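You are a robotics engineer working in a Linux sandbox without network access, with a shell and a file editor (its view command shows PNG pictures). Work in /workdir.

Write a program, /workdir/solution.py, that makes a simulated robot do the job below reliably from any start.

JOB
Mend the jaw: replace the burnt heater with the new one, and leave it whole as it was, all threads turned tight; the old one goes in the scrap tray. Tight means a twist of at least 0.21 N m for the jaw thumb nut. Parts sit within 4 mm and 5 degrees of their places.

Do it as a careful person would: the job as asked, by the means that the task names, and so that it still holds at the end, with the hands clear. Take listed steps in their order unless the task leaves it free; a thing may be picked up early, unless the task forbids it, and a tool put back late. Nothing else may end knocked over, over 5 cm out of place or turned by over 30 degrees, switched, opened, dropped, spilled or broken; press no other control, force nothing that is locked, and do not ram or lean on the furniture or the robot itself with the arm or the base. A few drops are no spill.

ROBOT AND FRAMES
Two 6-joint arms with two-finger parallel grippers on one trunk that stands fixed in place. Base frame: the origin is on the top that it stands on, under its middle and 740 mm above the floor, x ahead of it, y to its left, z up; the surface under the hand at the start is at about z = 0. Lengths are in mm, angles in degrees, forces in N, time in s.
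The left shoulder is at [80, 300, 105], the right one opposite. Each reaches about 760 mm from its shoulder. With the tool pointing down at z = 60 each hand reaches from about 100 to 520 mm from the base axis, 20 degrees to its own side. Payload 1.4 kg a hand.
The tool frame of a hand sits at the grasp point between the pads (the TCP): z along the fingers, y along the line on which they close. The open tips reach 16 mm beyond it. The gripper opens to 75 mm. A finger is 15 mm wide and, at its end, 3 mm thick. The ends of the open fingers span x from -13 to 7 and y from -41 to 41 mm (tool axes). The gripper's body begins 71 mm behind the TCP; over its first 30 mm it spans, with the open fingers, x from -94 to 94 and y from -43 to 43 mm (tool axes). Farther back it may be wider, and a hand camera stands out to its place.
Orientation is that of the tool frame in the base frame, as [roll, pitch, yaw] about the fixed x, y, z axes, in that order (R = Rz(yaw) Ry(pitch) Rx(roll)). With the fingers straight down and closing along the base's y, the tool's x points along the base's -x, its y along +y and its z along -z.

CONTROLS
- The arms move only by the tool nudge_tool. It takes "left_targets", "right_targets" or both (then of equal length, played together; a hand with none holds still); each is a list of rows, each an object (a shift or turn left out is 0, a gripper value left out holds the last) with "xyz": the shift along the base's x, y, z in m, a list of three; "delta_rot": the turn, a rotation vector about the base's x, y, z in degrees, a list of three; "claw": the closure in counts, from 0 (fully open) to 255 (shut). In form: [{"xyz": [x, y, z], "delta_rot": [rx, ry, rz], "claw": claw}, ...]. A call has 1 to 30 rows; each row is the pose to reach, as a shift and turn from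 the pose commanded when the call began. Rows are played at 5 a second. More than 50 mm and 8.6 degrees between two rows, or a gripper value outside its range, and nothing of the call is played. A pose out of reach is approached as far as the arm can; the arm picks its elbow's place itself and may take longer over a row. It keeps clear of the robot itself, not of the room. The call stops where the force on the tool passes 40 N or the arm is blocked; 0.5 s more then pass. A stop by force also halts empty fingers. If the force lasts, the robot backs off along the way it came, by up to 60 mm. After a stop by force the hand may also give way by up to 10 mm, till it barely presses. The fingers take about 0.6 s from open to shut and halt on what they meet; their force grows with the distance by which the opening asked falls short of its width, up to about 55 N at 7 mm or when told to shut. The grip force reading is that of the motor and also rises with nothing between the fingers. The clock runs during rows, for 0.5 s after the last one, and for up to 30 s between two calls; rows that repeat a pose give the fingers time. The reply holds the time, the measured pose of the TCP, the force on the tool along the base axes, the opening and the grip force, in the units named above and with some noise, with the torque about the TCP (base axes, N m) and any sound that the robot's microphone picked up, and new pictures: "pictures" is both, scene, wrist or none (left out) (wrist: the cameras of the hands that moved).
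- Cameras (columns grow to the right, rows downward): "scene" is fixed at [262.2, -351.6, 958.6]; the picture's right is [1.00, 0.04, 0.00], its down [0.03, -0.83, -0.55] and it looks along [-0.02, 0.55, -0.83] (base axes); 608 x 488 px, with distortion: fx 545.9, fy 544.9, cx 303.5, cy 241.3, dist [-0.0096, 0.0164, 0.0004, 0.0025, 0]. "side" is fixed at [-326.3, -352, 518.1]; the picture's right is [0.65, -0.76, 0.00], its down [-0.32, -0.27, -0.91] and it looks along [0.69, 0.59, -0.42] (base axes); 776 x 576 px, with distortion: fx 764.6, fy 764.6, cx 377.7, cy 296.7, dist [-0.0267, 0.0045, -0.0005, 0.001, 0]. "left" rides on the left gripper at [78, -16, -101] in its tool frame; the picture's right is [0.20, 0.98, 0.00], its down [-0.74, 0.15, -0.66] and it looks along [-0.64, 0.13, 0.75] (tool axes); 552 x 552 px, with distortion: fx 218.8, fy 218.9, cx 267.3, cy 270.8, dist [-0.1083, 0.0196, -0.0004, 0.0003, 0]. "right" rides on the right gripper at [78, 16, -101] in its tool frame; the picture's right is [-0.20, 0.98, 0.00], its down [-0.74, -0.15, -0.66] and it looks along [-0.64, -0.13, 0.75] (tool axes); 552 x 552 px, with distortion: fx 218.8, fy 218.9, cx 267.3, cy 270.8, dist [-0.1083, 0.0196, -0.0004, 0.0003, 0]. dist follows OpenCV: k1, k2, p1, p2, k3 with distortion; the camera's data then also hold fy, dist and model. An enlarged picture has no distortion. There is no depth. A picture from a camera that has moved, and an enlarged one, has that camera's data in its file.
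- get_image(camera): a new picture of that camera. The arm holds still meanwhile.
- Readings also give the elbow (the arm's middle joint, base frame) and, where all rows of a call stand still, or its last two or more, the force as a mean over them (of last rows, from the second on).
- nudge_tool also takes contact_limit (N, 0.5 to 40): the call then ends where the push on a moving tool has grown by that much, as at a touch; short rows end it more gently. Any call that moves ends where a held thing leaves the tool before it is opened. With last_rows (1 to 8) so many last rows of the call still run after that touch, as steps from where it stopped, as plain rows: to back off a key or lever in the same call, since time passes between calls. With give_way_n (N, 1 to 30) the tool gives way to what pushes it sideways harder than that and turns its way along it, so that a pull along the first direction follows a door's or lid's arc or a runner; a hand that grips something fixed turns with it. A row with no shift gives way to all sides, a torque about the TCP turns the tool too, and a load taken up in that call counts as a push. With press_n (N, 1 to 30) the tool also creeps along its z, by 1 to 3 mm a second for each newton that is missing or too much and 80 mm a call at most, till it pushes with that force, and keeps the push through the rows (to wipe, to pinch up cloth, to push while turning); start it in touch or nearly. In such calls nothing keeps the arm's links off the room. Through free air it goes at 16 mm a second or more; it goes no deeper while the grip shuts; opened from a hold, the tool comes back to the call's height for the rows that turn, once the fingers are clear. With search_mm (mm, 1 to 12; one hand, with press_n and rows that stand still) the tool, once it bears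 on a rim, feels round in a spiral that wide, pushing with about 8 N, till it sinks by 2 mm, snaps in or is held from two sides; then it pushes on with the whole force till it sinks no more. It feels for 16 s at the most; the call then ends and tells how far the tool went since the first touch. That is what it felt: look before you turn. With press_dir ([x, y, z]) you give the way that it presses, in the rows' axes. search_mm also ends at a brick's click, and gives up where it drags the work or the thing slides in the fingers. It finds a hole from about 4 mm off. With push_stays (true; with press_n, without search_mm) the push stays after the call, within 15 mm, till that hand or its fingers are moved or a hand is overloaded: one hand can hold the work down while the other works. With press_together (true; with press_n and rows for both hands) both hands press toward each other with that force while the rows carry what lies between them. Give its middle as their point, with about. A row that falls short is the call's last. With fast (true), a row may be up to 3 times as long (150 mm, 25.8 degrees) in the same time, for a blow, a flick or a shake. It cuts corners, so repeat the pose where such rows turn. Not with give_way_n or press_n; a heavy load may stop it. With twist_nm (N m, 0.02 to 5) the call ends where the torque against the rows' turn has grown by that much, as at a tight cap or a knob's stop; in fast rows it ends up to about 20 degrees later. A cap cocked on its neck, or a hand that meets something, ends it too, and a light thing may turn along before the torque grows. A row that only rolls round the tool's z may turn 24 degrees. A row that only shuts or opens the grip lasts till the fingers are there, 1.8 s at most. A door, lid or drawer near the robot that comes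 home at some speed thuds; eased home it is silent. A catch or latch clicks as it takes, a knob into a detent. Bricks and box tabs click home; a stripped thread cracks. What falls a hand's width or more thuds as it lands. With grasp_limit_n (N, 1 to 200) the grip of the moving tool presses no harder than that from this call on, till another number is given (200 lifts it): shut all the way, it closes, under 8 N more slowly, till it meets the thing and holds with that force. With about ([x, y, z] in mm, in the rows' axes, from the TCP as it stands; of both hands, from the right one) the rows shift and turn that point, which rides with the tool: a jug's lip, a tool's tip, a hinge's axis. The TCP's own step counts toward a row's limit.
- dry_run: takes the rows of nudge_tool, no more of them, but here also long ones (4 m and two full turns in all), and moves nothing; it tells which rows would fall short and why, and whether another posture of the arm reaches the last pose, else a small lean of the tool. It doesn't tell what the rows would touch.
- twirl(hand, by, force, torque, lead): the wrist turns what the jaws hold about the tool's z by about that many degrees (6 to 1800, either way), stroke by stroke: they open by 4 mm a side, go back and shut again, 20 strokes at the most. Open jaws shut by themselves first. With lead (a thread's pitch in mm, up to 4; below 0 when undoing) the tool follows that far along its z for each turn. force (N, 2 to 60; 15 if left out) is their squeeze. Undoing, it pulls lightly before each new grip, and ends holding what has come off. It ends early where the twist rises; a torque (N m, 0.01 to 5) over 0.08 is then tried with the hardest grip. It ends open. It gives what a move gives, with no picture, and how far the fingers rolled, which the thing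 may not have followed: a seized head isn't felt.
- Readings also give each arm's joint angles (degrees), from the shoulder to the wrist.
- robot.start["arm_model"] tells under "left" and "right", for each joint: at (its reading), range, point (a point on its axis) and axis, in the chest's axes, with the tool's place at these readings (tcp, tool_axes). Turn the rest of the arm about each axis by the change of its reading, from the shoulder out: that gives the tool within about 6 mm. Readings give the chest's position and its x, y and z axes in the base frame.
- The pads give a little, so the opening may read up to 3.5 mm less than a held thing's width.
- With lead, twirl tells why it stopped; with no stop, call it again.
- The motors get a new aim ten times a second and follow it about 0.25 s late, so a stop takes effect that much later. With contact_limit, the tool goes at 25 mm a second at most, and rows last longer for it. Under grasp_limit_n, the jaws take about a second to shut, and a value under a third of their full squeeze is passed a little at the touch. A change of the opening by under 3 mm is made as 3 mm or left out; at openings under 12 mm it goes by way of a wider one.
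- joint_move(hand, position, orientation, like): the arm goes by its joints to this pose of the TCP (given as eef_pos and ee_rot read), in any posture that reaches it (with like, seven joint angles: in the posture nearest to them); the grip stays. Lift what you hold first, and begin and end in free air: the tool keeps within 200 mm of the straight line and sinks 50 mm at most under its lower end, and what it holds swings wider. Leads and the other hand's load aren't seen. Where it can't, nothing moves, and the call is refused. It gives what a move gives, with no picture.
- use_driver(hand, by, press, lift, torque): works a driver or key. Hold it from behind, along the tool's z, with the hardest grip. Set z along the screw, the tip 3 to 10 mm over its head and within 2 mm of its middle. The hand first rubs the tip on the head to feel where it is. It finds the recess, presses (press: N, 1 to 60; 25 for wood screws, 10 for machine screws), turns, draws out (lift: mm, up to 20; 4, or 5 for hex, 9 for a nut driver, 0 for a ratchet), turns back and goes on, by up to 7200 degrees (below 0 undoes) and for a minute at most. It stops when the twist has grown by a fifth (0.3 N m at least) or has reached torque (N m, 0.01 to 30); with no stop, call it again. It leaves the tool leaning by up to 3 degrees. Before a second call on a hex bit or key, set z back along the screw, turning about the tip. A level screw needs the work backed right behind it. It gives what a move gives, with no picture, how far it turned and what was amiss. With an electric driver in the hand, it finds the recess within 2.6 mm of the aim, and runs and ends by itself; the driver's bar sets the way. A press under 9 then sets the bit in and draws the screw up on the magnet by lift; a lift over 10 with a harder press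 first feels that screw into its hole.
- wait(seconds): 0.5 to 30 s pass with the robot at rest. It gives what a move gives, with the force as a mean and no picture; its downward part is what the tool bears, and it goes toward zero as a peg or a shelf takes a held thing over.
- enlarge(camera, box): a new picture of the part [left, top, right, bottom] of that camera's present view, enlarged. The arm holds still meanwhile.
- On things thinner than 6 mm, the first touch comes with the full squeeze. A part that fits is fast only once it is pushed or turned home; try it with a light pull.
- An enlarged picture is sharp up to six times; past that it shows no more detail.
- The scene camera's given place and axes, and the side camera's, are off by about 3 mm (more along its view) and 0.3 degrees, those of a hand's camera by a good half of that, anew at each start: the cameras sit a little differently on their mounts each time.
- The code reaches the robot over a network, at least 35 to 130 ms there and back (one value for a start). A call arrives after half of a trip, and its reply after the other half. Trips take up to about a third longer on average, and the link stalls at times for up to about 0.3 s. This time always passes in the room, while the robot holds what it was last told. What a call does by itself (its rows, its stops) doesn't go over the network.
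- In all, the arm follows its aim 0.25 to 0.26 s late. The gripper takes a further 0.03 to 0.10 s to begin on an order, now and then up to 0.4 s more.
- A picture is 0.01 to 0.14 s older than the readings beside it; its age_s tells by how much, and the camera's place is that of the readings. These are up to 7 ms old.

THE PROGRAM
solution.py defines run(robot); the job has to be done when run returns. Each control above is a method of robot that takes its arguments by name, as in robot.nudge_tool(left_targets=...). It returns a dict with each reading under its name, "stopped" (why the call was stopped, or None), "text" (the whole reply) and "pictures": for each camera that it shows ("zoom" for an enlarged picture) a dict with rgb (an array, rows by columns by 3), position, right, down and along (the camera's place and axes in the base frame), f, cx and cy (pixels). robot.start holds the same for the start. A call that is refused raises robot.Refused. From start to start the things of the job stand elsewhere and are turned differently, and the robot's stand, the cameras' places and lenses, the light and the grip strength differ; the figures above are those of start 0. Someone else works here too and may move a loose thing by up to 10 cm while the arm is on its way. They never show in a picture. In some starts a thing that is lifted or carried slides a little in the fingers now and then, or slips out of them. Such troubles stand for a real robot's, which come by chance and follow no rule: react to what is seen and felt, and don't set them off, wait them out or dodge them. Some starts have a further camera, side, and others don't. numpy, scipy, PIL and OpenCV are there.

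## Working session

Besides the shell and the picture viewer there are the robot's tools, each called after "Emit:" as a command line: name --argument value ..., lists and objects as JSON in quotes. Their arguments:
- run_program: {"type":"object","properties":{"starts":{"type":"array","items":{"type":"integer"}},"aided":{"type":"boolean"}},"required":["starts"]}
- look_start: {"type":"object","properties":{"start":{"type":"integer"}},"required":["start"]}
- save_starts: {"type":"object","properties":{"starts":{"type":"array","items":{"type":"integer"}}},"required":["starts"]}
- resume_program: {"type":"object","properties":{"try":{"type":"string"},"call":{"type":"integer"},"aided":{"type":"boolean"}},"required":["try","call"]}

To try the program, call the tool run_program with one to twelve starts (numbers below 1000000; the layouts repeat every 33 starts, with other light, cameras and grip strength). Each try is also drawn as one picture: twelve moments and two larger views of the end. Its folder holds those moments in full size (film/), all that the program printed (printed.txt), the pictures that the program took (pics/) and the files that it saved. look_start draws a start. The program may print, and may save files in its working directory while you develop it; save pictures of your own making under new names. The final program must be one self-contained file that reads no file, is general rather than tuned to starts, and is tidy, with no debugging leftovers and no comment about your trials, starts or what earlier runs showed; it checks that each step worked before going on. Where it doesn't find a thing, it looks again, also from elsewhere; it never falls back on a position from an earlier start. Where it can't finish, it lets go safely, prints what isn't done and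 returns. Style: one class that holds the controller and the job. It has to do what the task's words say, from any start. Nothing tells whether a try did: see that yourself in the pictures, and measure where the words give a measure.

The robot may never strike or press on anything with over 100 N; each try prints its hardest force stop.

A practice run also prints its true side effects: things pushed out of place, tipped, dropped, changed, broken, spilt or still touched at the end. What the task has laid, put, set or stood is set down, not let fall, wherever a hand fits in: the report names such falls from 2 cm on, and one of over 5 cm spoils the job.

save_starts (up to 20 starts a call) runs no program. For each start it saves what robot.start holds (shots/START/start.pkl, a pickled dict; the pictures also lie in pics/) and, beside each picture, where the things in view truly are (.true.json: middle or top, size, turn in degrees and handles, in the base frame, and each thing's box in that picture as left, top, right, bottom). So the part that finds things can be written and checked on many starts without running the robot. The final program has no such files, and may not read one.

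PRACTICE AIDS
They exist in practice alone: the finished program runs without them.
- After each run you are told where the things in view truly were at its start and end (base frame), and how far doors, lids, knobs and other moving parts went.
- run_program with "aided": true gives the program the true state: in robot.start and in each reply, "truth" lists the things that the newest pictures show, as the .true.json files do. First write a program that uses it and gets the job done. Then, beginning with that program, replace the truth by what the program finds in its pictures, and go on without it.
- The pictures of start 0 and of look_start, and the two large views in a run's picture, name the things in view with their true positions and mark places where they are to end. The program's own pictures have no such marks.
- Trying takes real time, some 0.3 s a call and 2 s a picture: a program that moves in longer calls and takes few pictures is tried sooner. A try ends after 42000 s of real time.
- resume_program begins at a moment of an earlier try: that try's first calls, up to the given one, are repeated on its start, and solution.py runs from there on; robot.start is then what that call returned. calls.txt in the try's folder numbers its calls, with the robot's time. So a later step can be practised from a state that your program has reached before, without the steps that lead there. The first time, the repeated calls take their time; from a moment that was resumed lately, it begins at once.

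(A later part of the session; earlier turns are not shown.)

```bash
cd /workdir && cat src/4_vision.py src/5_arm.py
```

```text
# ------------------------------------------------------------------------------------------------ pictures

# support is the share of the visible outline that lies on edges in the picture, length how much of it shows,
# and firm the inverse covariance of the shift and turn in the shape's own axes.
Fit = namedtuple('Fit', 'pose support length firm')
CELL = 4  # the mesh, in mm, on which places are tried
LEVELS = range(0, 144, CELL)


def picture_of(data, camera):
    """A picture with its lens and the pose of its camera."""
    rgb = np.ascontiguousarray(data['rgb'][:, :, :3])
    return SimpleNamespace(rgb=rgb, tones=tones_of(rgb), pose=camera, size=np.array(rgb.shape[1::-1]),
                           focal=np.array([data['f'], data.get('fy', data['f'])], float),
                           centre=np.array([data['cx'], data['cy']], float), dist=data.get('dist', (0,) * 5))


def camera_of(data):
    return framed(data['position'], [data[axis] for axis in ('right', 'down', 'along')])


def tones_of(rgb):
    return np.log(cv2.GaussianBlur(rgb.astype(np.float32), (0, 0), 0.7) + 50)


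def shrunk(picture, factor):
    size = np.round(picture.size / factor).astype(int)
    rgb, scale = cv2.resize(picture.rgb, tuple(size), interpolation=cv2.INTER_AREA), size / picture.size
    return SimpleNamespace(rgb=rgb, tones=tones_of(rgb), pose=picture.pose, size=size, focal=picture.focal * scale,
                           centre=(picture.centre + 0.5) * scale - 0.5, dist=picture.dist)


def project(picture, points):
    """The pixels of points in the base frame; what is behind the camera lands far outside."""
    points = apply(inv(picture.pose), points)
    flat = points[..., :2] / np.maximum(points[..., 2:], 1e-3)
    x, y = flat[..., 0], flat[..., 1]
    k1, k2, p1, p2, k3 = picture.dist
    r2 = np.minimum(x * x + y * y, 6)
    skew = np.stack([2 * p1 * x * y + p2 * (r2 + 2 * x * x), p1 * (r2 + 2 * y * y) + 2 * p2 * x * y], axis=-1)
    bent = flat * (1 + r2 * (k1 + r2 * (k2 + r2 * k3)))[..., None] + np.clip(skew, -0.1, 0.1)
    return np.clip(bent * picture.focal + picture.centre, -1e4, 1e4)


def inside(picture, pixels, margin=3):
    return ((pixels > margin) & (pixels < picture.size - 1 - margin)).all(axis=-1)


def sample(image, pixels, border=cv2.BORDER_REPLICATE):
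    return cv2.remap(image, pixels.astype(np.float32), None, cv2.INTER_LINEAR, borderMode=border)


def colours_of(picture):
    """For each named colour a map: 1 where it shows, 0 where it is too dark to tell, else negative."""
    hue, saturation, value = cv2.split(cv2.cvtColor(cv2.GaussianBlur(picture.rgb, (0, 0), 0.6), cv2.COLOR_RGB2HSV))
    dark = value < 45
    shown = {'table': (hue > 55) & (hue < 96) & (saturation > 55) & (value > 30),
             'blue': (hue > 96) & (hue < 128) & (saturation > 90) & (value > 30),
             'red': ((hue < 7) | (hue > 170)) & (saturation > 140) & ~dark,
             'brass': (hue > 7) & (hue < 56) & (saturation > np.where(hue < 33, 145, 190)) & (value > 22),
             'pale': (saturation < 85) & (value > 95),
             'dark': (value < 70) & ((hue < 45) | (hue > 110) | (value < 25))}
    return {name: np.where(mask, 1, np.where(dark, 0, -0.5)).astype(np.float32) for name, mask in shown.items()}


def resting(relief, rim, feet, turns):
    """For a thing turned in one of these ways over each inner cell of a relief: the lowest way, and its height."""
    side = len(relief) - 2 * rim
    heights = np.array([reduce(np.maximum, (relief[i:i + side, j:j + side] - drop for i, j, drop in cells))
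                        for cells in (np.round(apply(turn, feet) / (CELL, CELL, 1)).astype(np.int16) + np.int16(
                            [rim, rim, 0]) for turn in turns)])
    return heights.argmin(axis=0), heights.min(axis=0)


def colours_above(picture, table, names):
    """For each named colour, how it shows at each of the LEVELS over a mesh of points on the table."""
    colours = colours_of(picture)
    layers = [project(picture, table + z * UP).astype(np.float32) for z in LEVELS]
    return {name: np.dstack([sample(cv2.blur(colours[name], (3, 3)), pixels, cv2.BORDER_CONSTANT) for pixels in layers])
            for name in names}


def scan(picture, kind, things, middle, reach, highest):
    """Where round middle a thing's colours match best, as it would rest on the table or on the things, with scores."""
    patches = [(colour, apply(kind.ways[0], points)) for colour, points in kind.patches + kind.border]
    rim = int(max(np.abs(points[:, :2]).max() for _, points in patches) * 1.5 / CELL) + 1
    line = np.arange(-(reach // CELL) - rim, reach // CELL + rim + 1) * CELL
    table, side = lattice(line + middle[0], line + middle[1], 0), len(line)
    relief = np.maximum(300 - free_run(things, table + 300 * UP, table), 0).reshape(side, side).astype(np.int16)
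    table = table.reshape(side, side, 3)
    shown = colours_above(picture, table, {colour for colour, _ in patches})
    if 'table' in shown:  # next to other things, any colour but the thing's own will do for its border
        crowded = cv2.dilate(np.uint8((relief > 0) & (relief < 70)), np.ones((15, 15))) > 0
        shown['table'][crowded] = np.maximum(shown['table'][crowded], -shown[patches[0][0]][crowded])
    cells = np.mgrid[rim:side - rim, rim:side - rim]
    best, poses = np.full(cells[0].shape, -9.0), np.zeros((*cells[0].shape, 4, 4))
    for yaw in range(0, 360, 6):
        turns = np.array([pose(turn=yaw * UP) @ pose(turn=tilt) for tilt in kind.tilts])
        tilt, height = resting(relief, rim, kind.feet, turns)
        start = (cells[0] * side + cells[1]) * len(LEVELS) + np.minimum(height + CELL // 2, highest) // CELL
        score = np.linalg.norm(kind.tilts, axis=1)[tilt] / -300 - 2 * (height > highest)
        for colour, points in patches:
            offsets = np.round(np.einsum('tij,pj->pti', turns[:, :3, :3], points) / CELL).astype(int)
            for offset in offsets @ (side * len(LEVELS), len(LEVELS), 1):
                score += shown[colour].take(start + offset[tilt]) / (len(points) * len(patches))
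        better = score > best
        best[better], poses[better] = score[better], turns[tilt[better]]
        poses[better, 2, 3] = height[better]
    far = np.hypot(*(cells - side // 2)) * CELL / reach if highest else 0
    for _ in range(6 if highest else 4):
        i, j = np.unravel_index((best - far ** 2 / 2).argmax(), best.shape)
        yield best[i, j], pose(table[i + rim, j + rim]) @ poses[i, j]
        cv2.circle(best, (int(j), int(i)), max(rim // 4, 5), -9, -1)


def likeness(picture, patches, T, others):
    """The share of the patches in view that have their colour, or are too dark to tell."""
    colours, seen = colours_of(picture), []
    for colour, points in patches:
        points = apply(T, points)
        pixels = project(picture, points)
        pixels = pixels[inside(picture, pixels) & ~hidden_by(others, points, picture.pose[:3, 3])].astype(int)
        seen += list(colours[colour][pixels[:, 1], pixels[:, 0]])
    return float(np.mean(np.array(seen) >= 0)) if seen else 1.0


def outline(picture, shape, T, others):
    """The edge points that show: where they are on the shape, their pixels, directions across, and weights."""
    eye, rows = apply(inv(T), picture.pose[:3, 3]), shape.edges
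    front1, front2 = (((eye - rows[:, :3]) * rows[:, k:k + 3]).sum(1) > 0 for k in (6, 9))
    rows = rows[((front1 != front2) | (front1 & (rows[:, 12] > 0))) & (rows[:, 13] > 0)]
    rows = rows[inside(picture, project(picture, apply(T, rows[:, :3])))]
    rows = rows[~hidden_by(others, apply(T, rows[:, :3]), picture.pose[:3, 3])]
    rows = rows[~hidden_by(shape, rows[:, :3], eye)]
    pixels = project(picture, apply(T, rows[:, :3]))
    along = project(picture, apply(T, rows[:, :3] + rows[:, 3:6] * rows[:, 14:])) - pixels
    length = np.linalg.norm(along, axis=1) + 1e-9
    return rows[:, :3], pixels, along[:, ::-1] * (1, -1) / length[:, None], rows[:, 13] * np.minimum(length, 6) / 4


def colour_steps(picture, pixels, across, reach):
    """Offsets and strengths of the steps in colour on short lines across an outline."""
    offsets = np.arange(-reach - 2, reach + 3)
    lines = pixels[:, None] + offsets[None, :, None] * across[:, None]
    profile = sum(sample(picture.tones, lines + k * across[:, None, ::-1] * (1, -1)) for k in (-1.5, 0, 1.5)) / 3
    slope = np.linalg.norm(profile[:, 2:] - profile[:, :-2], axis=2)
    before, here, after = slope[:, :-2], slope[:, 1:-1], slope[:, 2:]
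    peak = (here >= before) & (here > after)
    exact = offsets[2:-2] + np.where(peak, 0.5 * (before - after) / np.minimum(before - 2 * here + after, -1e-9), 0)
    return exact, np.where(peak, here ** 2 / (here ** 2 + 0.15 ** 2), 0)


def ridges_of(picture):
    """For each of eight directions, a blurred map of the edges that face that way."""
    smooth = cv2.GaussianBlur(picture.tones, (0, 0), 0.8)
    dx, dy = (cv2.Sobel(smooth, cv2.CV_32F, *order, scale=0.25) for order in ((1, 0), (0, 1)))
    xx, yy, xy = (dx * dx).sum(2), (dy * dy).sum(2), (dx * dy).sum(2)
    strength = (xx + yy) / (cv2.GaussianBlur(xx + yy, (0, 0), 2.5) * 2 + 0.12 ** 2)
    angle = np.arctan2(2 * xy, xx - yy)
    ridges = np.array([cv2.GaussianBlur(strength * np.exp(4 * (np.cos(angle - k * math.pi / 4) - 1)), (0, 0), 1.6)
                       for k in range(8)])
    return ridges - 0.6 * ridges.mean(axis=0)


def refine(picture, shape, T, guess, spread, others, widths=(4, 3, 2, 1.4, 1, 1)):
    """Draws a shape from pose T onto the nearest edges; spread is how far from guess it may be, in its own axes."""
    middle, spread = pose(middle_of(shape)), np.asarray(spread, float)
    for width in widths:
        points, pixels, across, weight = outline(picture, shape, T, others)
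        if len(points) < 8:
            return Fit(T, 0.0, 0.0, np.diag(spread ** -2))
        offset, strength = colour_steps(picture, pixels, across, int(3 * width + 1))
        nudged = (T @ middle @ pose(*np.split(step, 2)) @ inv(middle) for step in np.eye(6) / 100)
        slopes = np.stack([((project(picture, apply(U, points)) - pixels) * across).sum(1) * 100 for U in nudged], 1)
        away, step, rows = gap(np.eye(4), inv(guess @ middle) @ T @ middle), np.zeros(6), np.arange(len(points))
        for _ in range(6):
            match = strength * np.exp(-0.5 * ((offset - (slopes @ step)[:, None]) / width) ** 2)
            best = match.argmax(axis=1)
            trust = weight * match[rows, best] / (4 * width ** 2)
            firm = slopes.T @ (slopes * trust[:, None]) + np.diag(spread ** -2)
            step = np.linalg.solve(firm, slopes.T @ (trust * offset[rows, best]) - away / spread ** 2)
        T = T @ middle @ pose(*np.split(step, 2)) @ inv(middle)
    return Fit(T, float(weight @ match[rows, best] / weight.sum()), weight.sum(), firm)


def merit(fit):
    return fit.support * fit.length ** 0.4


def fit_shape(picture, shape, guess, slack, spread, others=NOTHING):
    """Slides a shape's outline over the picture by up to slack mm; of about equal fits it takes the nearest."""
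    eye, middle = picture.pose[:3, 3], apply(guess, middle_of(shape))
    view = (middle - eye) / norm(middle - eye)
    per_mm = picture.focal[0] / max((middle - eye) @ picture.pose[:3, 2], 30)
    coarse = shrunk(picture, np.clip(slack * per_mm / 16, 1, 3))
    per_mm *= coarse.size[0] / picture.size[0]
    reach = int(slack * per_mm) + 2
    points, _, across, weight = (part[::len(part) // 350 + 1] for part in outline(coarse, shape, guess, others))
    ridges = np.pad(ridges_of(coarse), ((0, 0), (2 * reach,) * 2, (2 * reach,) * 2))
    ways = np.round(np.arctan2(across[:, 1], across[:, 0]) * 8 / math.pi).astype(int) % 8
    places = []
    for turn, depth in itertools.product((0, -3, 3) if slack > 9 else (0,), (0, -0.5, 0.5) if len(points) else ()):
        trial = pose(middle + view * depth * slack, view * turn) @ pose(-middle) @ guess
        corners = np.clip(project(coarse, apply(trial, points)).round().astype(int) + reach,
                          0, coarse.size + 2 * reach - 1)
        score = sum(w * ridges[k, v:v + 2 * reach + 1, u:u + 2 * reach + 1]
                    for (u, v), k, w in zip(corners, ways, weight))
        tops = sorted(np.argwhere(score == cv2.dilate(score, np.ones((7, 7)))), key=lambda top: -score[tuple(top)])
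        places += [(score[v, u], pose(picture.pose[:3, :2] @ (u - reach, v - reach) / per_mm) @ trial)
                   for v, u in tops[:2]]
    starts = [guess] + [trial for _, trial in sorted(places, key=lambda place: -place[0])[:3]]
    fits = [refine(coarse, shape, T, guess, spread, others, (3, 2, 1.4, 1)) for T in starts]
    fits = [refine(picture, shape, fit.pose, guess, spread, others, (2.5, 1.6, 1, 1))
            for fit in fits if merit(fit) >= 0.8 * max(map(merit, fits))]
    return max(fits, key=lambda fit: merit(fit) * (1 - 0.12 * norm(apply(fit.pose, middle_of(shape)) - middle) / slack))


def fit_lying(picture, shape, place, ways, slack, spread, others):
    """The best fit of a shape that lies at a place in one of these ways; spread is in the axes of the place."""
    fits = ((fit_shape(picture, placed(shape, way), place, slack, spread, others), way) for way in ways)
    return max((fit._replace(pose=fit.pose @ way) for fit, way in fits), key=merit)


def on_table(picture, shape, T):
    """Slides a small thing that is about on the table along the line of sight, as its size tells its depth poorly."""
    ray, height = picture.pose[:3, 3] - apply(T, middle_of(shape)), lowest(shape, T)
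    return pose(-height * ray * ray[2] / (ray[2] ** 2 + 0.1 * ray @ ray)) @ T if height < 4 else T


def in_sight(picture, shape, T, others):
    """The share of a shape that is in the picture and not hidden by others."""
    points = apply(T, shape.edges[::4, :3])
    return np.mean(inside(picture, project(picture, points)) & ~hidden_by(others, points, picture.pose[:3, 3]))


def convincing(picture, kind, fit, others, share):
    """Whether a fitted thing has its edges and colours in the picture, and this share of it is in sight."""
    return (fit.support > kind.faint and in_sight(picture, kind.shape, fit.pose, others) > share
            and likeness(picture, kind.patches, fit.pose, others) > 0.55)


def zoom_box(picture, shape, T, slack):
    """The part of a picture that holds the shape and some room round it, or None if it is out of view."""
    points = apply(T, shape.edges[::4, :3])
    pixels = project(picture, points)
    keep = inside(picture, pixels)
    if keep.mean() < 0.25:
        return None
    per_mm = picture.focal[0] / np.linalg.norm(points[keep] - picture.pose[:3, 3], axis=1)[:, None]
    low, high = (pixels[keep] - slack * per_mm - 4).min(axis=0), (pixels[keep] + slack * per_mm + 4).max(axis=0)
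    half = np.minimum(max((high - low).max() / 2, 60 * per_mm.mean(), 45), picture.size / 2)
    middle = np.clip((low + high) / 2, half, picture.size - half)
    return [int(side) for side in (*(middle - half), *(middle + half))]


# ------------------------------------------------------------------------------------------------ the arm

# How far off the readings may be: the joints' zeros, their sag, the place and heading of the arm's foot,
# the seat of the hand, and last the play that changes from one pose to the next.
ERROR_SPREAD = np.r_[[2] * 6, [1.5] * 4, 7, 7, 3, 0.5, [0.6] * 3, [0.25] * 3, [0.6] * 3, [0.2] * 3]


def arm_of(start, hand):
    model, chest = start['arm_model'][hand], framed(start['chest position'], start['chest axes'])
    used = np.flatnonzero(np.linalg.norm(model['axis'], axis=1) > 0.5)
    at, limits, axes, points = (np.array(model[key], float)[used] for key in ('at', 'range', 'axis', 'point'))
    limits[2, 0] = max(limits[2, 0], 28)  # the elbow is never stretched out
    return SimpleNamespace(used=used, at=at, limits=limits, axes=axes @ chest[:3, :3].T, points=apply(chest, points),
                           tool=chest @ framed(model['tcp'], model['tool_axes']))


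def reading_of(readings, hand):
    turn = Rotation.from_euler('xyz', readings[f'{hand}_ee_rot'], degrees=True)
    return pose(readings[f'{hand}_eef_pos'], turn.as_rotvec(degrees=True))


def forward(arm, angles):
    """The tool's pose at these joint angles, and its shift and turn for a degree of each joint."""
    T, axes, points = np.eye(4), [], []
    for axis, point, angle in zip(arm.axes, arm.points, angles - arm.at):
        axes.append(T[:3, :3] @ axis)
        points.append(apply(T, point))
        T = T @ pose(point, axis * angle) @ pose(-point)
    T = T @ arm.tool
    return T, np.vstack([np.radians(np.cross(axes, T[:3, 3] - points)).T, np.transpose(axes)])


def outward(arm, T):
    """The bearing of a pose from the arm's foot."""
    return bearing(T[:3, 3] - arm.points[0])


def heading(arm, T):
    """Which way the hand faces, counted on from straight outward so that the wrist can follow."""
    return outward(arm, T) + wrap(bearing(T[:, 1]) - 90 - outward(arm, T))


def inverse(arm, target):
    """The joint angles for this pose, and how many degrees they keep from their limits (below zero: out of reach)."""
    angles = arm.at.copy()
    swing = outward(arm, target) - outward(arm, arm.tool)
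    angles[0] += swing * arm.axes[0, 2]
    angles[5] += (heading(arm, target) - heading(arm, arm.tool) - swing) * arm.axes[5, 2]
    for _ in range(12):
        T, slopes = forward(arm, angles)
        miss = gap(T, target)
        if norm(miss) < 0.3:
            return angles, float(np.minimum(angles - arm.limits[:, 0], arm.limits[:, 1] - angles).min())
        step = np.linalg.solve(slopes.T @ slopes + 1e-3 * np.eye(6), slopes.T @ miss)
        angles = angles + step * min(1, 30 / np.abs(step).max())
    return angles, -90.0


def within_limits(arm, target, margin):
    """The pose at the target's place that is turned as nearly like it as the joints allow."""
    low, high = arm.limits[:, 0] + margin, arm.limits[:, 1] - margin
    angles, weights = np.clip(inverse(arm, target)[0], low, high), np.diag([10, 10, 10, 1, 1, 1])
    for _ in range(6):
        T, slopes = forward(arm, angles)
        bounds = np.maximum(low - angles, -20), np.minimum(high - angles, 20)
        angles = angles + lsq_linear(weights @ slopes, weights @ gap(T, target), bounds, 'bvls').x
    return forward(arm, angles)[0]


def error_terms(arm, angles):
    """How each of the unknown errors shifts and turns the true hand away from its reading."""
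    T, slopes = forward(arm, angles)
    weight_at = T[:3, :3] @ (-44, 0, -130)
    load = -np.degrees(slopes[2] + np.radians(np.cross(slopes[3:].T, weight_at))[:, 2]) / 300
    swivel = np.r_[np.radians(np.cross(UP, T[:3, 3] - arm.tool[:3, 3])), UP]
    return np.column_stack([slopes, (slopes * load)[:, 1:5], np.eye(6)[:, :3], swivel,
                            np.kron(np.eye(2), T[:3, :3]), np.eye(6)])


def between(arm, start, end, mm, degrees):
    """Poses on the way from start to end, at most so far apart, with the wrist rolling the way that it can."""
    roll = (heading(arm, end) - heading(arm, start)) * UP
    rest = gap(stepped(start, np.r_[0, 0, 0, roll]), end)
    count = math.ceil(max(norm(rest[:3]) / mm, (norm(roll) + norm(rest[3:])) / degrees, 1e-6))
    return [stepped(stepped(start, np.r_[0, 0, 0, roll] * k / count), rest * k / count) for k in range(1, count + 1)]
```

```bash
cd /workdir && sed -n 1,400p src/6_job.py
```

```text
# ------------------------------------------------------------------------------------------------ the job

HANDS = ('left', 'right')
STROKE = 210  # how far the wrist turns a nut in one grip
LOOSE = 7  # how high over its seat a nut stands on the tip of its stud
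TIGHT = 0.3  # the twist in N m that counts as tight, with room for the wrist's own friction


def grasps(points, yaws, leans, rolls=(0,), per_lean=1 / 8):
    """Poses of the hand in a part's axes, each with a cost for tilting and for being off the first point and yaw."""
    return [(math.dist(point, points[0]) / 8 + abs(lean) * per_lean + abs(roll) / 3 + (yaw != yaws[0]) / 2,
             pose(point, (roll, 0, 0)) @ hand_pose((0, 0, 0), yaw, lean))
            for point, yaw, lean, roll in itertools.product(points, yaws, leans, rolls)]


# How a loose part is handled: its width, the opening of the fingers, their squeeze, how far it may shift and turn
# between them, the grasps to choose from, and the costs of the yaws at which it is set down in front of the jaw.
Grip = namedtuple('Grip', 'width opening squeeze play grasps yaws')
NUT_GRIP = Grip(27.4, 42, 55, (12, 12, 12, 2, 2, 0.01),
                grasps([(0, 0, 21)], range(0, 360, 30), range(-162, 181, 18), per_lean=0.5), {0: 0})
HEATER_GRIP = Grip(12.2, 28, 50, (12, 0.3, 0.03, 0.01, 0.3, 0.2),
                   grasps(lattice(sorted(range(-46, 60, 15), key=abs), (0,), 0), (0, 180), (0, 10, 20, 30, -20)),
                   {0: 0, 70: 7, -70: 7, 180: 15})
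BAR_GRIP = Grip(13.5, 34, 50, (12, 0.3, 3, 0.1, 2, 0.2),
                grasps([(0, 0, 22.5)], (180, 0), (0, 10, 20, 30, -20), (0, 12, -12, 24, -24)),
                {90: 0, -90: 0, 0: 8, 180: 8})
GRIPS = {'bar': BAR_GRIP, 'burnt heater': HEATER_GRIP, 'new heater': HEATER_GRIP, **dict.fromkeys(STUDS, NUT_GRIP)}

# the tilts at which a nut may be let go on the table, each with the tilt at which it then comes to rest
NUT_TILTS = {0: 0, ON_SIDE: ON_SIDE, -ON_SIDE: -ON_SIDE, 108: ON_SIDE, -108: -ON_SIDE, 180: 180}


class JawMender:
    """Controls the arm and does the job. A step that has to be begun anew raises InterruptedError."""

    def __init__(self, robot):
        self.robot, self.readings = robot, robot.start
        self.lenses = {name: picture_of(data, camera_of(data)) for name, data in robot.start['pictures'].items()}
        self.mounts = {hand: inv(reading_of(robot.start, hand)) @ self.lenses[hand].pose for hand in HANDS}
        self.mishaps = InterruptedError, robot.Refused
        self.hand = self.arm = self.reading = None
        self.eye = np.eye(4)
        self.errors, self.doubt = np.zeros(len(ERROR_SPREAD)), np.diag(ERROR_SPREAD ** 2)
        self.places = {'robot': np.eye(4)}
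        self.leads = {}  # for a part that is sought: where it was lost, and then the sightings that led to nothing
        self.held = self.in_hand = None
        self.tries, self.dice = 0, np.random.default_rng(0)

    # ---------------------------------------------------------------- where the hand is

    def note(self, readings):
        self.readings, self.reading = readings, reading_of(readings, self.hand)

    def opening(self):
        return self.readings[f'{self.hand}_gripper_width']

    def terms(self):
        return error_terms(self.arm, np.array(self.readings[f'{self.hand}_joint angles'])[self.arm.used])

    def tool(self):
        """The true pose of the hand, as far as it is known."""
        return stepped(self.reading, self.terms() @ self.errors)

    def aim(self, target):
        """The reading at which the hand truly is at the target, and the joints' margin there."""
        reading = stepped(target, -self.terms() @ self.errors)
        angles, margin = inverse(self.arm, reading)
        return stepped(target, -error_terms(self.arm, angles) @ self.errors), margin

    def doubt_at(self, T):
        """By about how many mm the hand's place may be misjudged at this pose."""
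        terms = error_terms(self.arm, inverse(self.arm, T)[0])[:3, :-6]
        return math.sqrt(np.trace(terms @ self.doubt[:-6, :-6] @ terms.T))

    def place_of(self, name):
        return self.tool() @ self.in_hand if name == self.held else self.places[name]

    def things(self, *but):
        """All that stands about, as one shape."""
        return union(*(placed(KINDS[name].shape, T) for name, T in self.places.items() if name not in but))

    def body(self):
        """The hand with what it holds, in the tool's axes."""
        load = placed(KINDS[self.held].shape, self.in_hand) if self.held else NOTHING
        return union(hand_shape(self.opening()), CAMERA, load)

    # ---------------------------------------------------------------- moving

    def send(self, steps, claw=None, **options):
        """Plays shifts and turns counted from the present pose; tells whether the call was stopped."""
        rows = [{'xyz': list(step[:3] / 1000), 'delta_rot': list(step[3:])} for step in steps]
        if claw is not None:
            rows[0]['claw'] = round(255 * (1 - claw / 75))
        self.note(self.robot.nudge_tool(**{f'{self.hand}_targets': rows}, **options))
        if self.held and claw is None and self.opening() < GRIPS[self.held].width - 6:
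            name, last, self.held = self.held, self.place_of(self.held), None
            seat = self.seat_near(name, last, 7)
            self.places[name] = levelled(last, KINDS[name].ways[0][2, 3]) if seat is None else seat
            raise InterruptedError(f'the {name} slipped from the fingers')
        return bool(self.readings['stopped'])

    def follow(self, waypoints, mm=30, **options):
        """Moves through true poses in rows of so many mm; tells whether the arm was stopped on the way."""
        waypoints = [self.tool(), *waypoints]
        path = [T for ends in zip(waypoints, waypoints[1:]) for T in between(self.arm, *ends, mm, 7.5)]
        for first in range(0, len(path), 30):
            rows = path[first:first + 30]
            stopped = self.send([gap(self.reading, self.aim(T)[0]) for T in rows], **options)
            if stopped or norm(gap(self.tool(), rows[-1])[:3]) > 30:
                return True
        return False

    def settle(self, target, within=0.9):
        """Moves straight to a pose nearby and takes out what the soft joints leave over."""
        for _ in range(3):
            if norm(gap(self.tool(), target)) < within:
                break
            if self.follow([target], mm=12):
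                raise InterruptedError('the hand met something')

    def leant(self, T):
        """This pose, with the fingers leaning by as much as the wrist needs to get there."""
        reading, margin = self.aim(T)
        return T if margin > 4 else stepped(within_limits(self.arm, reading, 4), gap(reading, T))

    def off_robot(self, T):
        """This pose, moved ahead as far as the hand needs to be well clear of the robot's own body."""
        body = self.body()
        while clearance(placed(body, self.leant(T)), ROBOT_BODY) < 30:
            T = pose((8, 0, 0)) @ T
        return T

    def clear_height(self, T, body, things):
        """How high the hand has to be over this pose for it and its load to have room."""
        room = (8 if self.held else 13) + min(1.5 * self.doubt_at(T), 20)
        for _ in range(16):
            shape = placed(body, self.leant(T))
            missing = room - min(clearance(shape, things, room), shape.edges[:, 2].min())
            if missing < 1:
                break
            T = raised(T, min(missing + 1, 10))
        return T[2, 3]

    def way_to(self, target):
        """A way to a pose that is clear of the things. A load is carried no higher than it has to be."""
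        start, body, things = self.tool(), self.body(), self.things('leaflet', 'robot')
        level = (min if self.held else max)(start[2, 3], target[2, 3])
        line = between(self.arm, start, target, 12 if self.held else 25, 12)
        way = [raised(T, level - T[2, 3]) for T in (start, *line)]
        way[1:-1] = map(self.off_robot, way[1:-1])
        heights = [self.clear_height(T, body, things) for T in way]
        heights[0], heights[-1] = max(heights[0], start[2, 3]), max(heights[-1], target[2, 3])
        return [self.leant(raised(T, height - T[2, 3])) for T, height in zip(way, maximum_filter1d(heights, 3))]

    def travel(self, target):
        """Goes to a pose, slowly with a load. Where the arm falls short of a row, the way is laid anew."""
        for _ in range(3):
            if not self.follow([*self.way_to(target), target], 8 if self.held else 30):
                return self.settle(target, within=2)
            if self.readings['stopped']:
                break
        raise InterruptedError('the arm was stopped on its way')

    def rise(self, by):
        self.follow([self.leant(backed(self.tool(), by))], mm=6)

    def lower(self, target, beyond):
        """Feels its way down to a pose and so much beyond it; tells how far above the pose it came to rest."""
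        limit = 6
        for _ in range(3):
            stopped = self.follow([raised(target, -beyond)], mm=2, contact_limit=limit)
            short = self.tool()[2, 3] - target[2, 3]
            if short < (2.5 if stopped else 1.5) or (stopped and limit > 6):
                break
            limit = 10 if stopped else limit
        return short

    def roll(self, by, rise=0, rate=22, **options):
        """Turns the hand about the upright through its fingers; tells whether it was stopped."""
        start, axis = self.tool(), -self.reading[:3, 2]
        origin = self.aim(start)[0]
        for count in range(math.ceil(abs(by) / rate), 31):
            steps = np.outer(np.arange(count + 1) / count, (0, 0, rise, 0, 0, by))
            shifts = np.array([gap(origin, self.aim(stepped(start, step))[0])[:3] for step in steps])
            if np.linalg.norm(np.diff(shifts, axis=0), axis=1).max() < 1.9:  # more, and a row is not a pure roll
                break
        return self.send(np.c_[shifts, np.outer(steps[:, 5], axis)][1:], **options)

    def open(self, width):
        if self.held:
            self.places[self.held], self.held = self.place_of(self.held), None
        self.send([np.zeros(6)], claw=width)

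    def shut(self, name, squeeze=None):
        """Shuts the fingers on a part and checks by their opening that they have it."""
        grip = GRIPS[name]
        self.send([np.zeros(6)], claw=0, grasp_limit_n=squeeze or grip.squeeze)
        if abs(self.opening() - grip.width) > 3:
            raise InterruptedError(f'the fingers missed the {name}')
        self.leads.pop(name, None)
        self.held, self.in_hand = name, centred(inv(self.tool()) @ self.places.pop(name))

    # ---------------------------------------------------------------- looking

    def hand_camera(self):
        return self.tool() @ self.eye @ self.mounts[self.hand]

    def shoot(self, camera, part=None):
        if camera == self.hand:
            self.note(self.robot.wait(seconds=0.5))
        reply = self.robot.enlarge(camera=camera, box=part) if part else self.robot.get_image(camera=camera)
        data = reply['pictures']['zoom' if part else camera]
        return picture_of(data, self.hand_camera() if camera == self.hand else camera_of(data))

    def zoom(self, camera, shape, T, slack):
        """An enlarged picture of a shape, or None where it would be out of view."""
        lens = self.lenses[camera]
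        if camera == self.hand:
            lens.pose = self.hand_camera()
        part = zoom_box(lens, shape, T, slack)
        return part and self.shoot(camera, part)

    def in_the_way(self, *but):
        """All that may hide the named things from a camera."""
        if not self.hand:
            return self.things(*but)
        load = placed(KINDS[self.held].shape, self.in_hand) if self.held not in (None, *but) else NOTHING
        return union(self.things(*but), placed(union(hand_shape(self.opening()), load), self.tool()))

    def calibrate_eye(self):
        """Measures where the hand's camera truly sits, from where it sees the open fingers."""
        fingers = hand_shape(self.opening())
        picture = self.zoom(self.hand, edges_of(fingers), self.tool(), 6)
        fit = fit_shape(picture, fingers, self.tool(), 7, (5, 5, 5, 0.2, 0.2, 0.2))
        if fit.support > 0.6:
            self.eye = inv(fit.pose) @ self.tool() @ self.eye
        return fit.support > 0.6

    def take_fix(self, slack=6, parts=('bar',)):
        """Learns from a picture of the jaw where the hand truly is; tells whether the jaw was made out."""
        jaw = self.places['jaw']
        parts = [name for name in parts if self.is_home(name)]
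        landmark = union(JAW.shape, *(placed(KINDS[name].shape, inv(jaw) @ self.places[name]) for name in parts))
        picture = self.zoom(self.hand, landmark, jaw, slack + 4)
        if not picture:
            return False
        spread = np.r_[[slack] * 3, [1 + slack / 6] * 3]
        fit = fit_shape(picture, landmark, jaw, slack, spread, self.in_the_way('jaw', *parts))
        if fit.support < 0.5 or fit.length < 200:
            return False
        tool, terms = self.tool(), self.terms()
        lever = np.kron(np.eye(2), jaw[:3, :3])
        lever[:3, 3:] = np.radians(np.cross(jaw[:3, :3].T, tool[:3, 3] - apply(jaw, middle_of(landmark)))).T
        noise = lever @ np.linalg.inv(fit.firm) @ lever.T + np.diag([0.1] * 3 + [0.04] * 3) ** 2
        seen = gap(tool, jaw @ inv(fit.pose) @ tool) + self.errors[-6:]
        self.errors[-6:] = self.doubt[-6:] = self.doubt[:, -6:] = 0
        self.doubt[-6:, -6:] = np.diag(ERROR_SPREAD[-6:] ** 2)
        gain = self.doubt @ terms.T @ np.linalg.inv(terms @ self.doubt @ terms.T + noise)
        self.errors += gain @ seen
        self.doubt -= gain @ terms @ self.doubt
        return True

    def measure(self, name, slack=5):
        """Measures a thing near the place where it is thought to be; tells whether it is there."""
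        kind, place, others = KINDS[name], self.place_of(name), self.in_the_way(name)
        picture = self.zoom(self.hand, kind.shape, place, slack + 3)
        if not picture:
            return False
        if name == self.held:
            frame, spread = place, np.minimum(GRIPS[name].play, slack)
        else:
            tilt = 2 if kind is NUT else 0.2 + slant(place[:3, 2]) / 6
            depth = slack / 2 if place[2, 3] > 35 else (self.doubt_at(place) + tilt) / 2
            frame, spread = levelled(place, place[2, 3]), np.array([slack, slack, depth, tilt, tilt, 5])
            if kind.shape is HEATER:  # it is round, and too thin for its depth to be seen
                spread[2:4] = 0.02
        fit = fit_lying(picture, kind.shape, frame, [inv(frame) @ place], slack, spread, others)
        if not convincing(picture, kind, fit, others, 0.15):
            return False
        if name == self.held:
            self.in_hand = inv(self.tool()) @ fit.pose
        else:
            self.places[name] = on_table(picture, kind.shape, fit.pose) if kind is NUT else fit.pose
        return True

    def sightings(self, name, kind, camera, middle, reach):
        """Poses of a thing, in whichever way it lies, that a camera shows round middle, each with how sure it is."""
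        others, centre = self.in_the_way(name), middle_of(kind.shape)
        twins = [apply(T, centre) for other, T in self.places.items() if other != name and KINDS[other] is kind]
        vain = [apply(T, centre) for T in self.leads.get(name, [])[1:]]
        doubt = self.doubt_at(self.tool()) if camera == self.hand else 0
        highest = STUD_TOP + 3 if name in GRIPS else 0
        for score, place in scan(self.shoot(camera), kind, self.things(name, 'leaflet'), middle, reach, highest):
            picture = score > 0.25 and self.zoom(camera, placed(kind.shape, kind.ways[0]), place, 30)
            for guess in ([place, levelled(place)] if place[2, 3] else [place]) if picture else []:
                tilt = (1.5 if kind is NUT else 0.4) + doubt / 8 + min(guess[2, 3], 6)
                spread = 22, 22, 1 + doubt / 2 + guess[2, 3] / 8, tilt, tilt, 12
                fit = fit_lying(picture, kind.shape, guess, kind.ways, 22, spread, others)
                at, eye = apply(fit.pose, centre), picture.pose[:3, 3]
                likely = at[0] > 0 and all(norm(np.cross(twin - at, eye - at)) > 18 * norm(eye - at) for twin in twins)
                if likely and fit.support > kind.faint + 0.07 and convincing(picture, kind, fit, others, 0.4):
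                    doubts = (sum(math.dist(lead, at) < 20 for lead in vain) / 10 + slant(guess[:3, 2]) / 300
                              + (1 - in_sight(picture, kind.shape, fit.pose, others)) / 4)
                    yield fit.support - kind.faint + score / 3 - doubts, fit.pose

    def find(self, name, kind, middle, reach, lookouts, sure=0.43):
        """Looks for a thing from one look-out after another, ever less choosy; tells whether it was seen."""
        fixed, found = [camera for camera in self.lenses if camera not in HANDS], [(-math.inf, None)]
        for lookout in lookouts:
            if lookout is not None:
                self.travel(self.leant(lookout))
                if 'jaw' in self.places:
                    self.take_fix(12, parts=())
            for sighting in itertools.chain(*(self.sightings(name, kind, camera, middle, reach)
                                              for camera in (fixed if lookout is None else [self.hand, *fixed]))):
                found.append(sighting)
                if sighting[0] > max(sure, 0.43):
                    break
            if max(found, key=itemgetter(0))[0] > sure:
                break
            sure -= 0.04
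        if found[1:]:
            self.places[name] = max(found, key=itemgetter(0))[1]
        return bool(found[1:])

    def lookouts(self, spots):
        """Poses for the hand's camera over these places, given in the jaw's axes, each with a turn of the hand."""
        points = [(apply(self.places['jaw'], (x, y, 150)), yaw) for x, y, yaw in spots]
        return [self.off_robot(hand_pose(point, bearing(point - self.arm.points[0]) + yaw)) for point, yaw in points]

    def find_big(self, name, kind):
        spots = ((0, 0), (-120, 25), (120, -25), (-220, 60), (220, -60), (0, 90), (0, -90))
        if not self.find(name, kind, (300, 0), 520, [None, *self.lookouts((x, -90, yaw) for x, yaw in spots)]):
            raise RuntimeError(f'the {name} was not found')
        self.places[name] = levelled(self.places[name])

    def find_leaflet(self):
        """Takes the leaflet to stand where the table that shows behind the jaw ends."""
        picture, jaw, ys = self.shoot(self.hand), self.places['jaw'], np.arange(80, 220, 4)
        pixels = project(picture, apply(jaw, lattice(range(-120, 121, 15), ys, 0))).reshape(-1, len(ys), 2)
        ends = (ys * (sample(colours_of(picture)['table'], pixels) > 0.5)).max(axis=1, initial=ys[0])
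        self.places['leaflet'] = jaw @ pose((0, np.quantile(ends, 0.25), 0))

    def seek(self, name):
        """Finds a loose part again round the place where it was lost; each try begins at another look-out."""
        self.leads.setdefault(name, []).append(self.places[name])
        last = self.leads[name][0]
        if self.tries % 3 and self.is_seated(name) and self.measure(name, 8):
            return
        x, y, _ = apply(inv(self.places['jaw']), last[:3, 3])
        spots = [(0, -20, 0), (0, -20, 70), (0, -20, -70), (-110, -60, 30), (110, -60, -30)]
        lookouts = self.lookouts((x + dx, np.clip(y + dy, -150, -20), yaw)
                                 for dx, dy, yaw in np.roll(spots, -(self.tries // 3), axis=0))
        if not self.find(name, KINDS[name], last[:3, 3], 320, lookouts):
            raise RuntimeError(f'the {name} is lost')
        if name == 'bar' and self.places[name][:3, 0] @ last[:3, 0] < 0:  # it looks the same from both ends
            self.places[name] = self.places[name] @ pose(turn=180 * UP)

    # ---------------------------------------------------------------- picking up and putting down

    def home(self, name):
        """The pose of a part in the whole jaw."""
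        return self.places['jaw'] @ pose((*STUDS[name], NUT_Z) if name in STUDS
                                         else BAR_Z * UP if name == 'bar' else GROOVE_Z * UP)

    def is_home(self, name, mm=3, degrees=3):
        if name not in self.places:
            return False
        home, place = self.home(name), self.places[name]
        axis = 2 if name in STUDS else 0
        return norm(gap(home, place)[:3]) < mm and slant(home[:3, axis], place[:3, axis]) < degrees

    def seat_near(self, name, T, mm):
        """The seat of a part in the jaw or on the rest, if this pose is right over it; else None."""
        seats = self.home(name), self.places['rest'] @ ON_REST
        return next((seat for seat in seats if norm((seat - T)[:2, 3]) < mm), None)

    def is_seated(self, name):
        place = self.place_of(name)
        seat = self.seat_near(name, place, 3 if name in STUDS else 8)
        return name != self.held and seat is not None and -4 < (place - seat)[2, 3] < 11 and slant(place[:3, 2]) < 12

    def awkwardness(self, name, T):
        """How tight it is for the arm and the open hand at this pose and a little above it; inf if it can't be done."""
        margin = min(self.aim(T)[1], self.aim(raised(T, 30))[1]) if slant(-T[:3, 2]) < 43 else 0
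        if margin < 2:
            return math.inf
        hand = placed(union(hand_shape(GRIPS[name].opening), CAMERA), T)
        room, apart = clearance(hand, self.things(name), 15), clearance(hand, ROBOT_BODY, 40)
        scrape = max(0, -hand.edges[:, 2].min())
        if room < 0 or apart < 8 or scrape > 3:
            return math.inf
        whim = self.dice.uniform(0, 2 * self.tries)  # so that what has failed is tried another way
        return max(0, 15 - margin) / 2 + (15 - room) / 2 + (40 - apart) / 3 + 3 * scrape + 20 * abs(T[2, 1]) + whim

    def choose_goal(self, name, grasp, goals):
        """The cost and the pose of the goal that suits the arm best with a part in this grasp."""
        start = heading(self.arm, self.place_of(name) @ grasp)
        return cheapest(goals, lambda goal: self.awkwardness(name, goal @ grasp)
                        + abs(heading(self.arm, goal @ grasp) - start) / 60)
```

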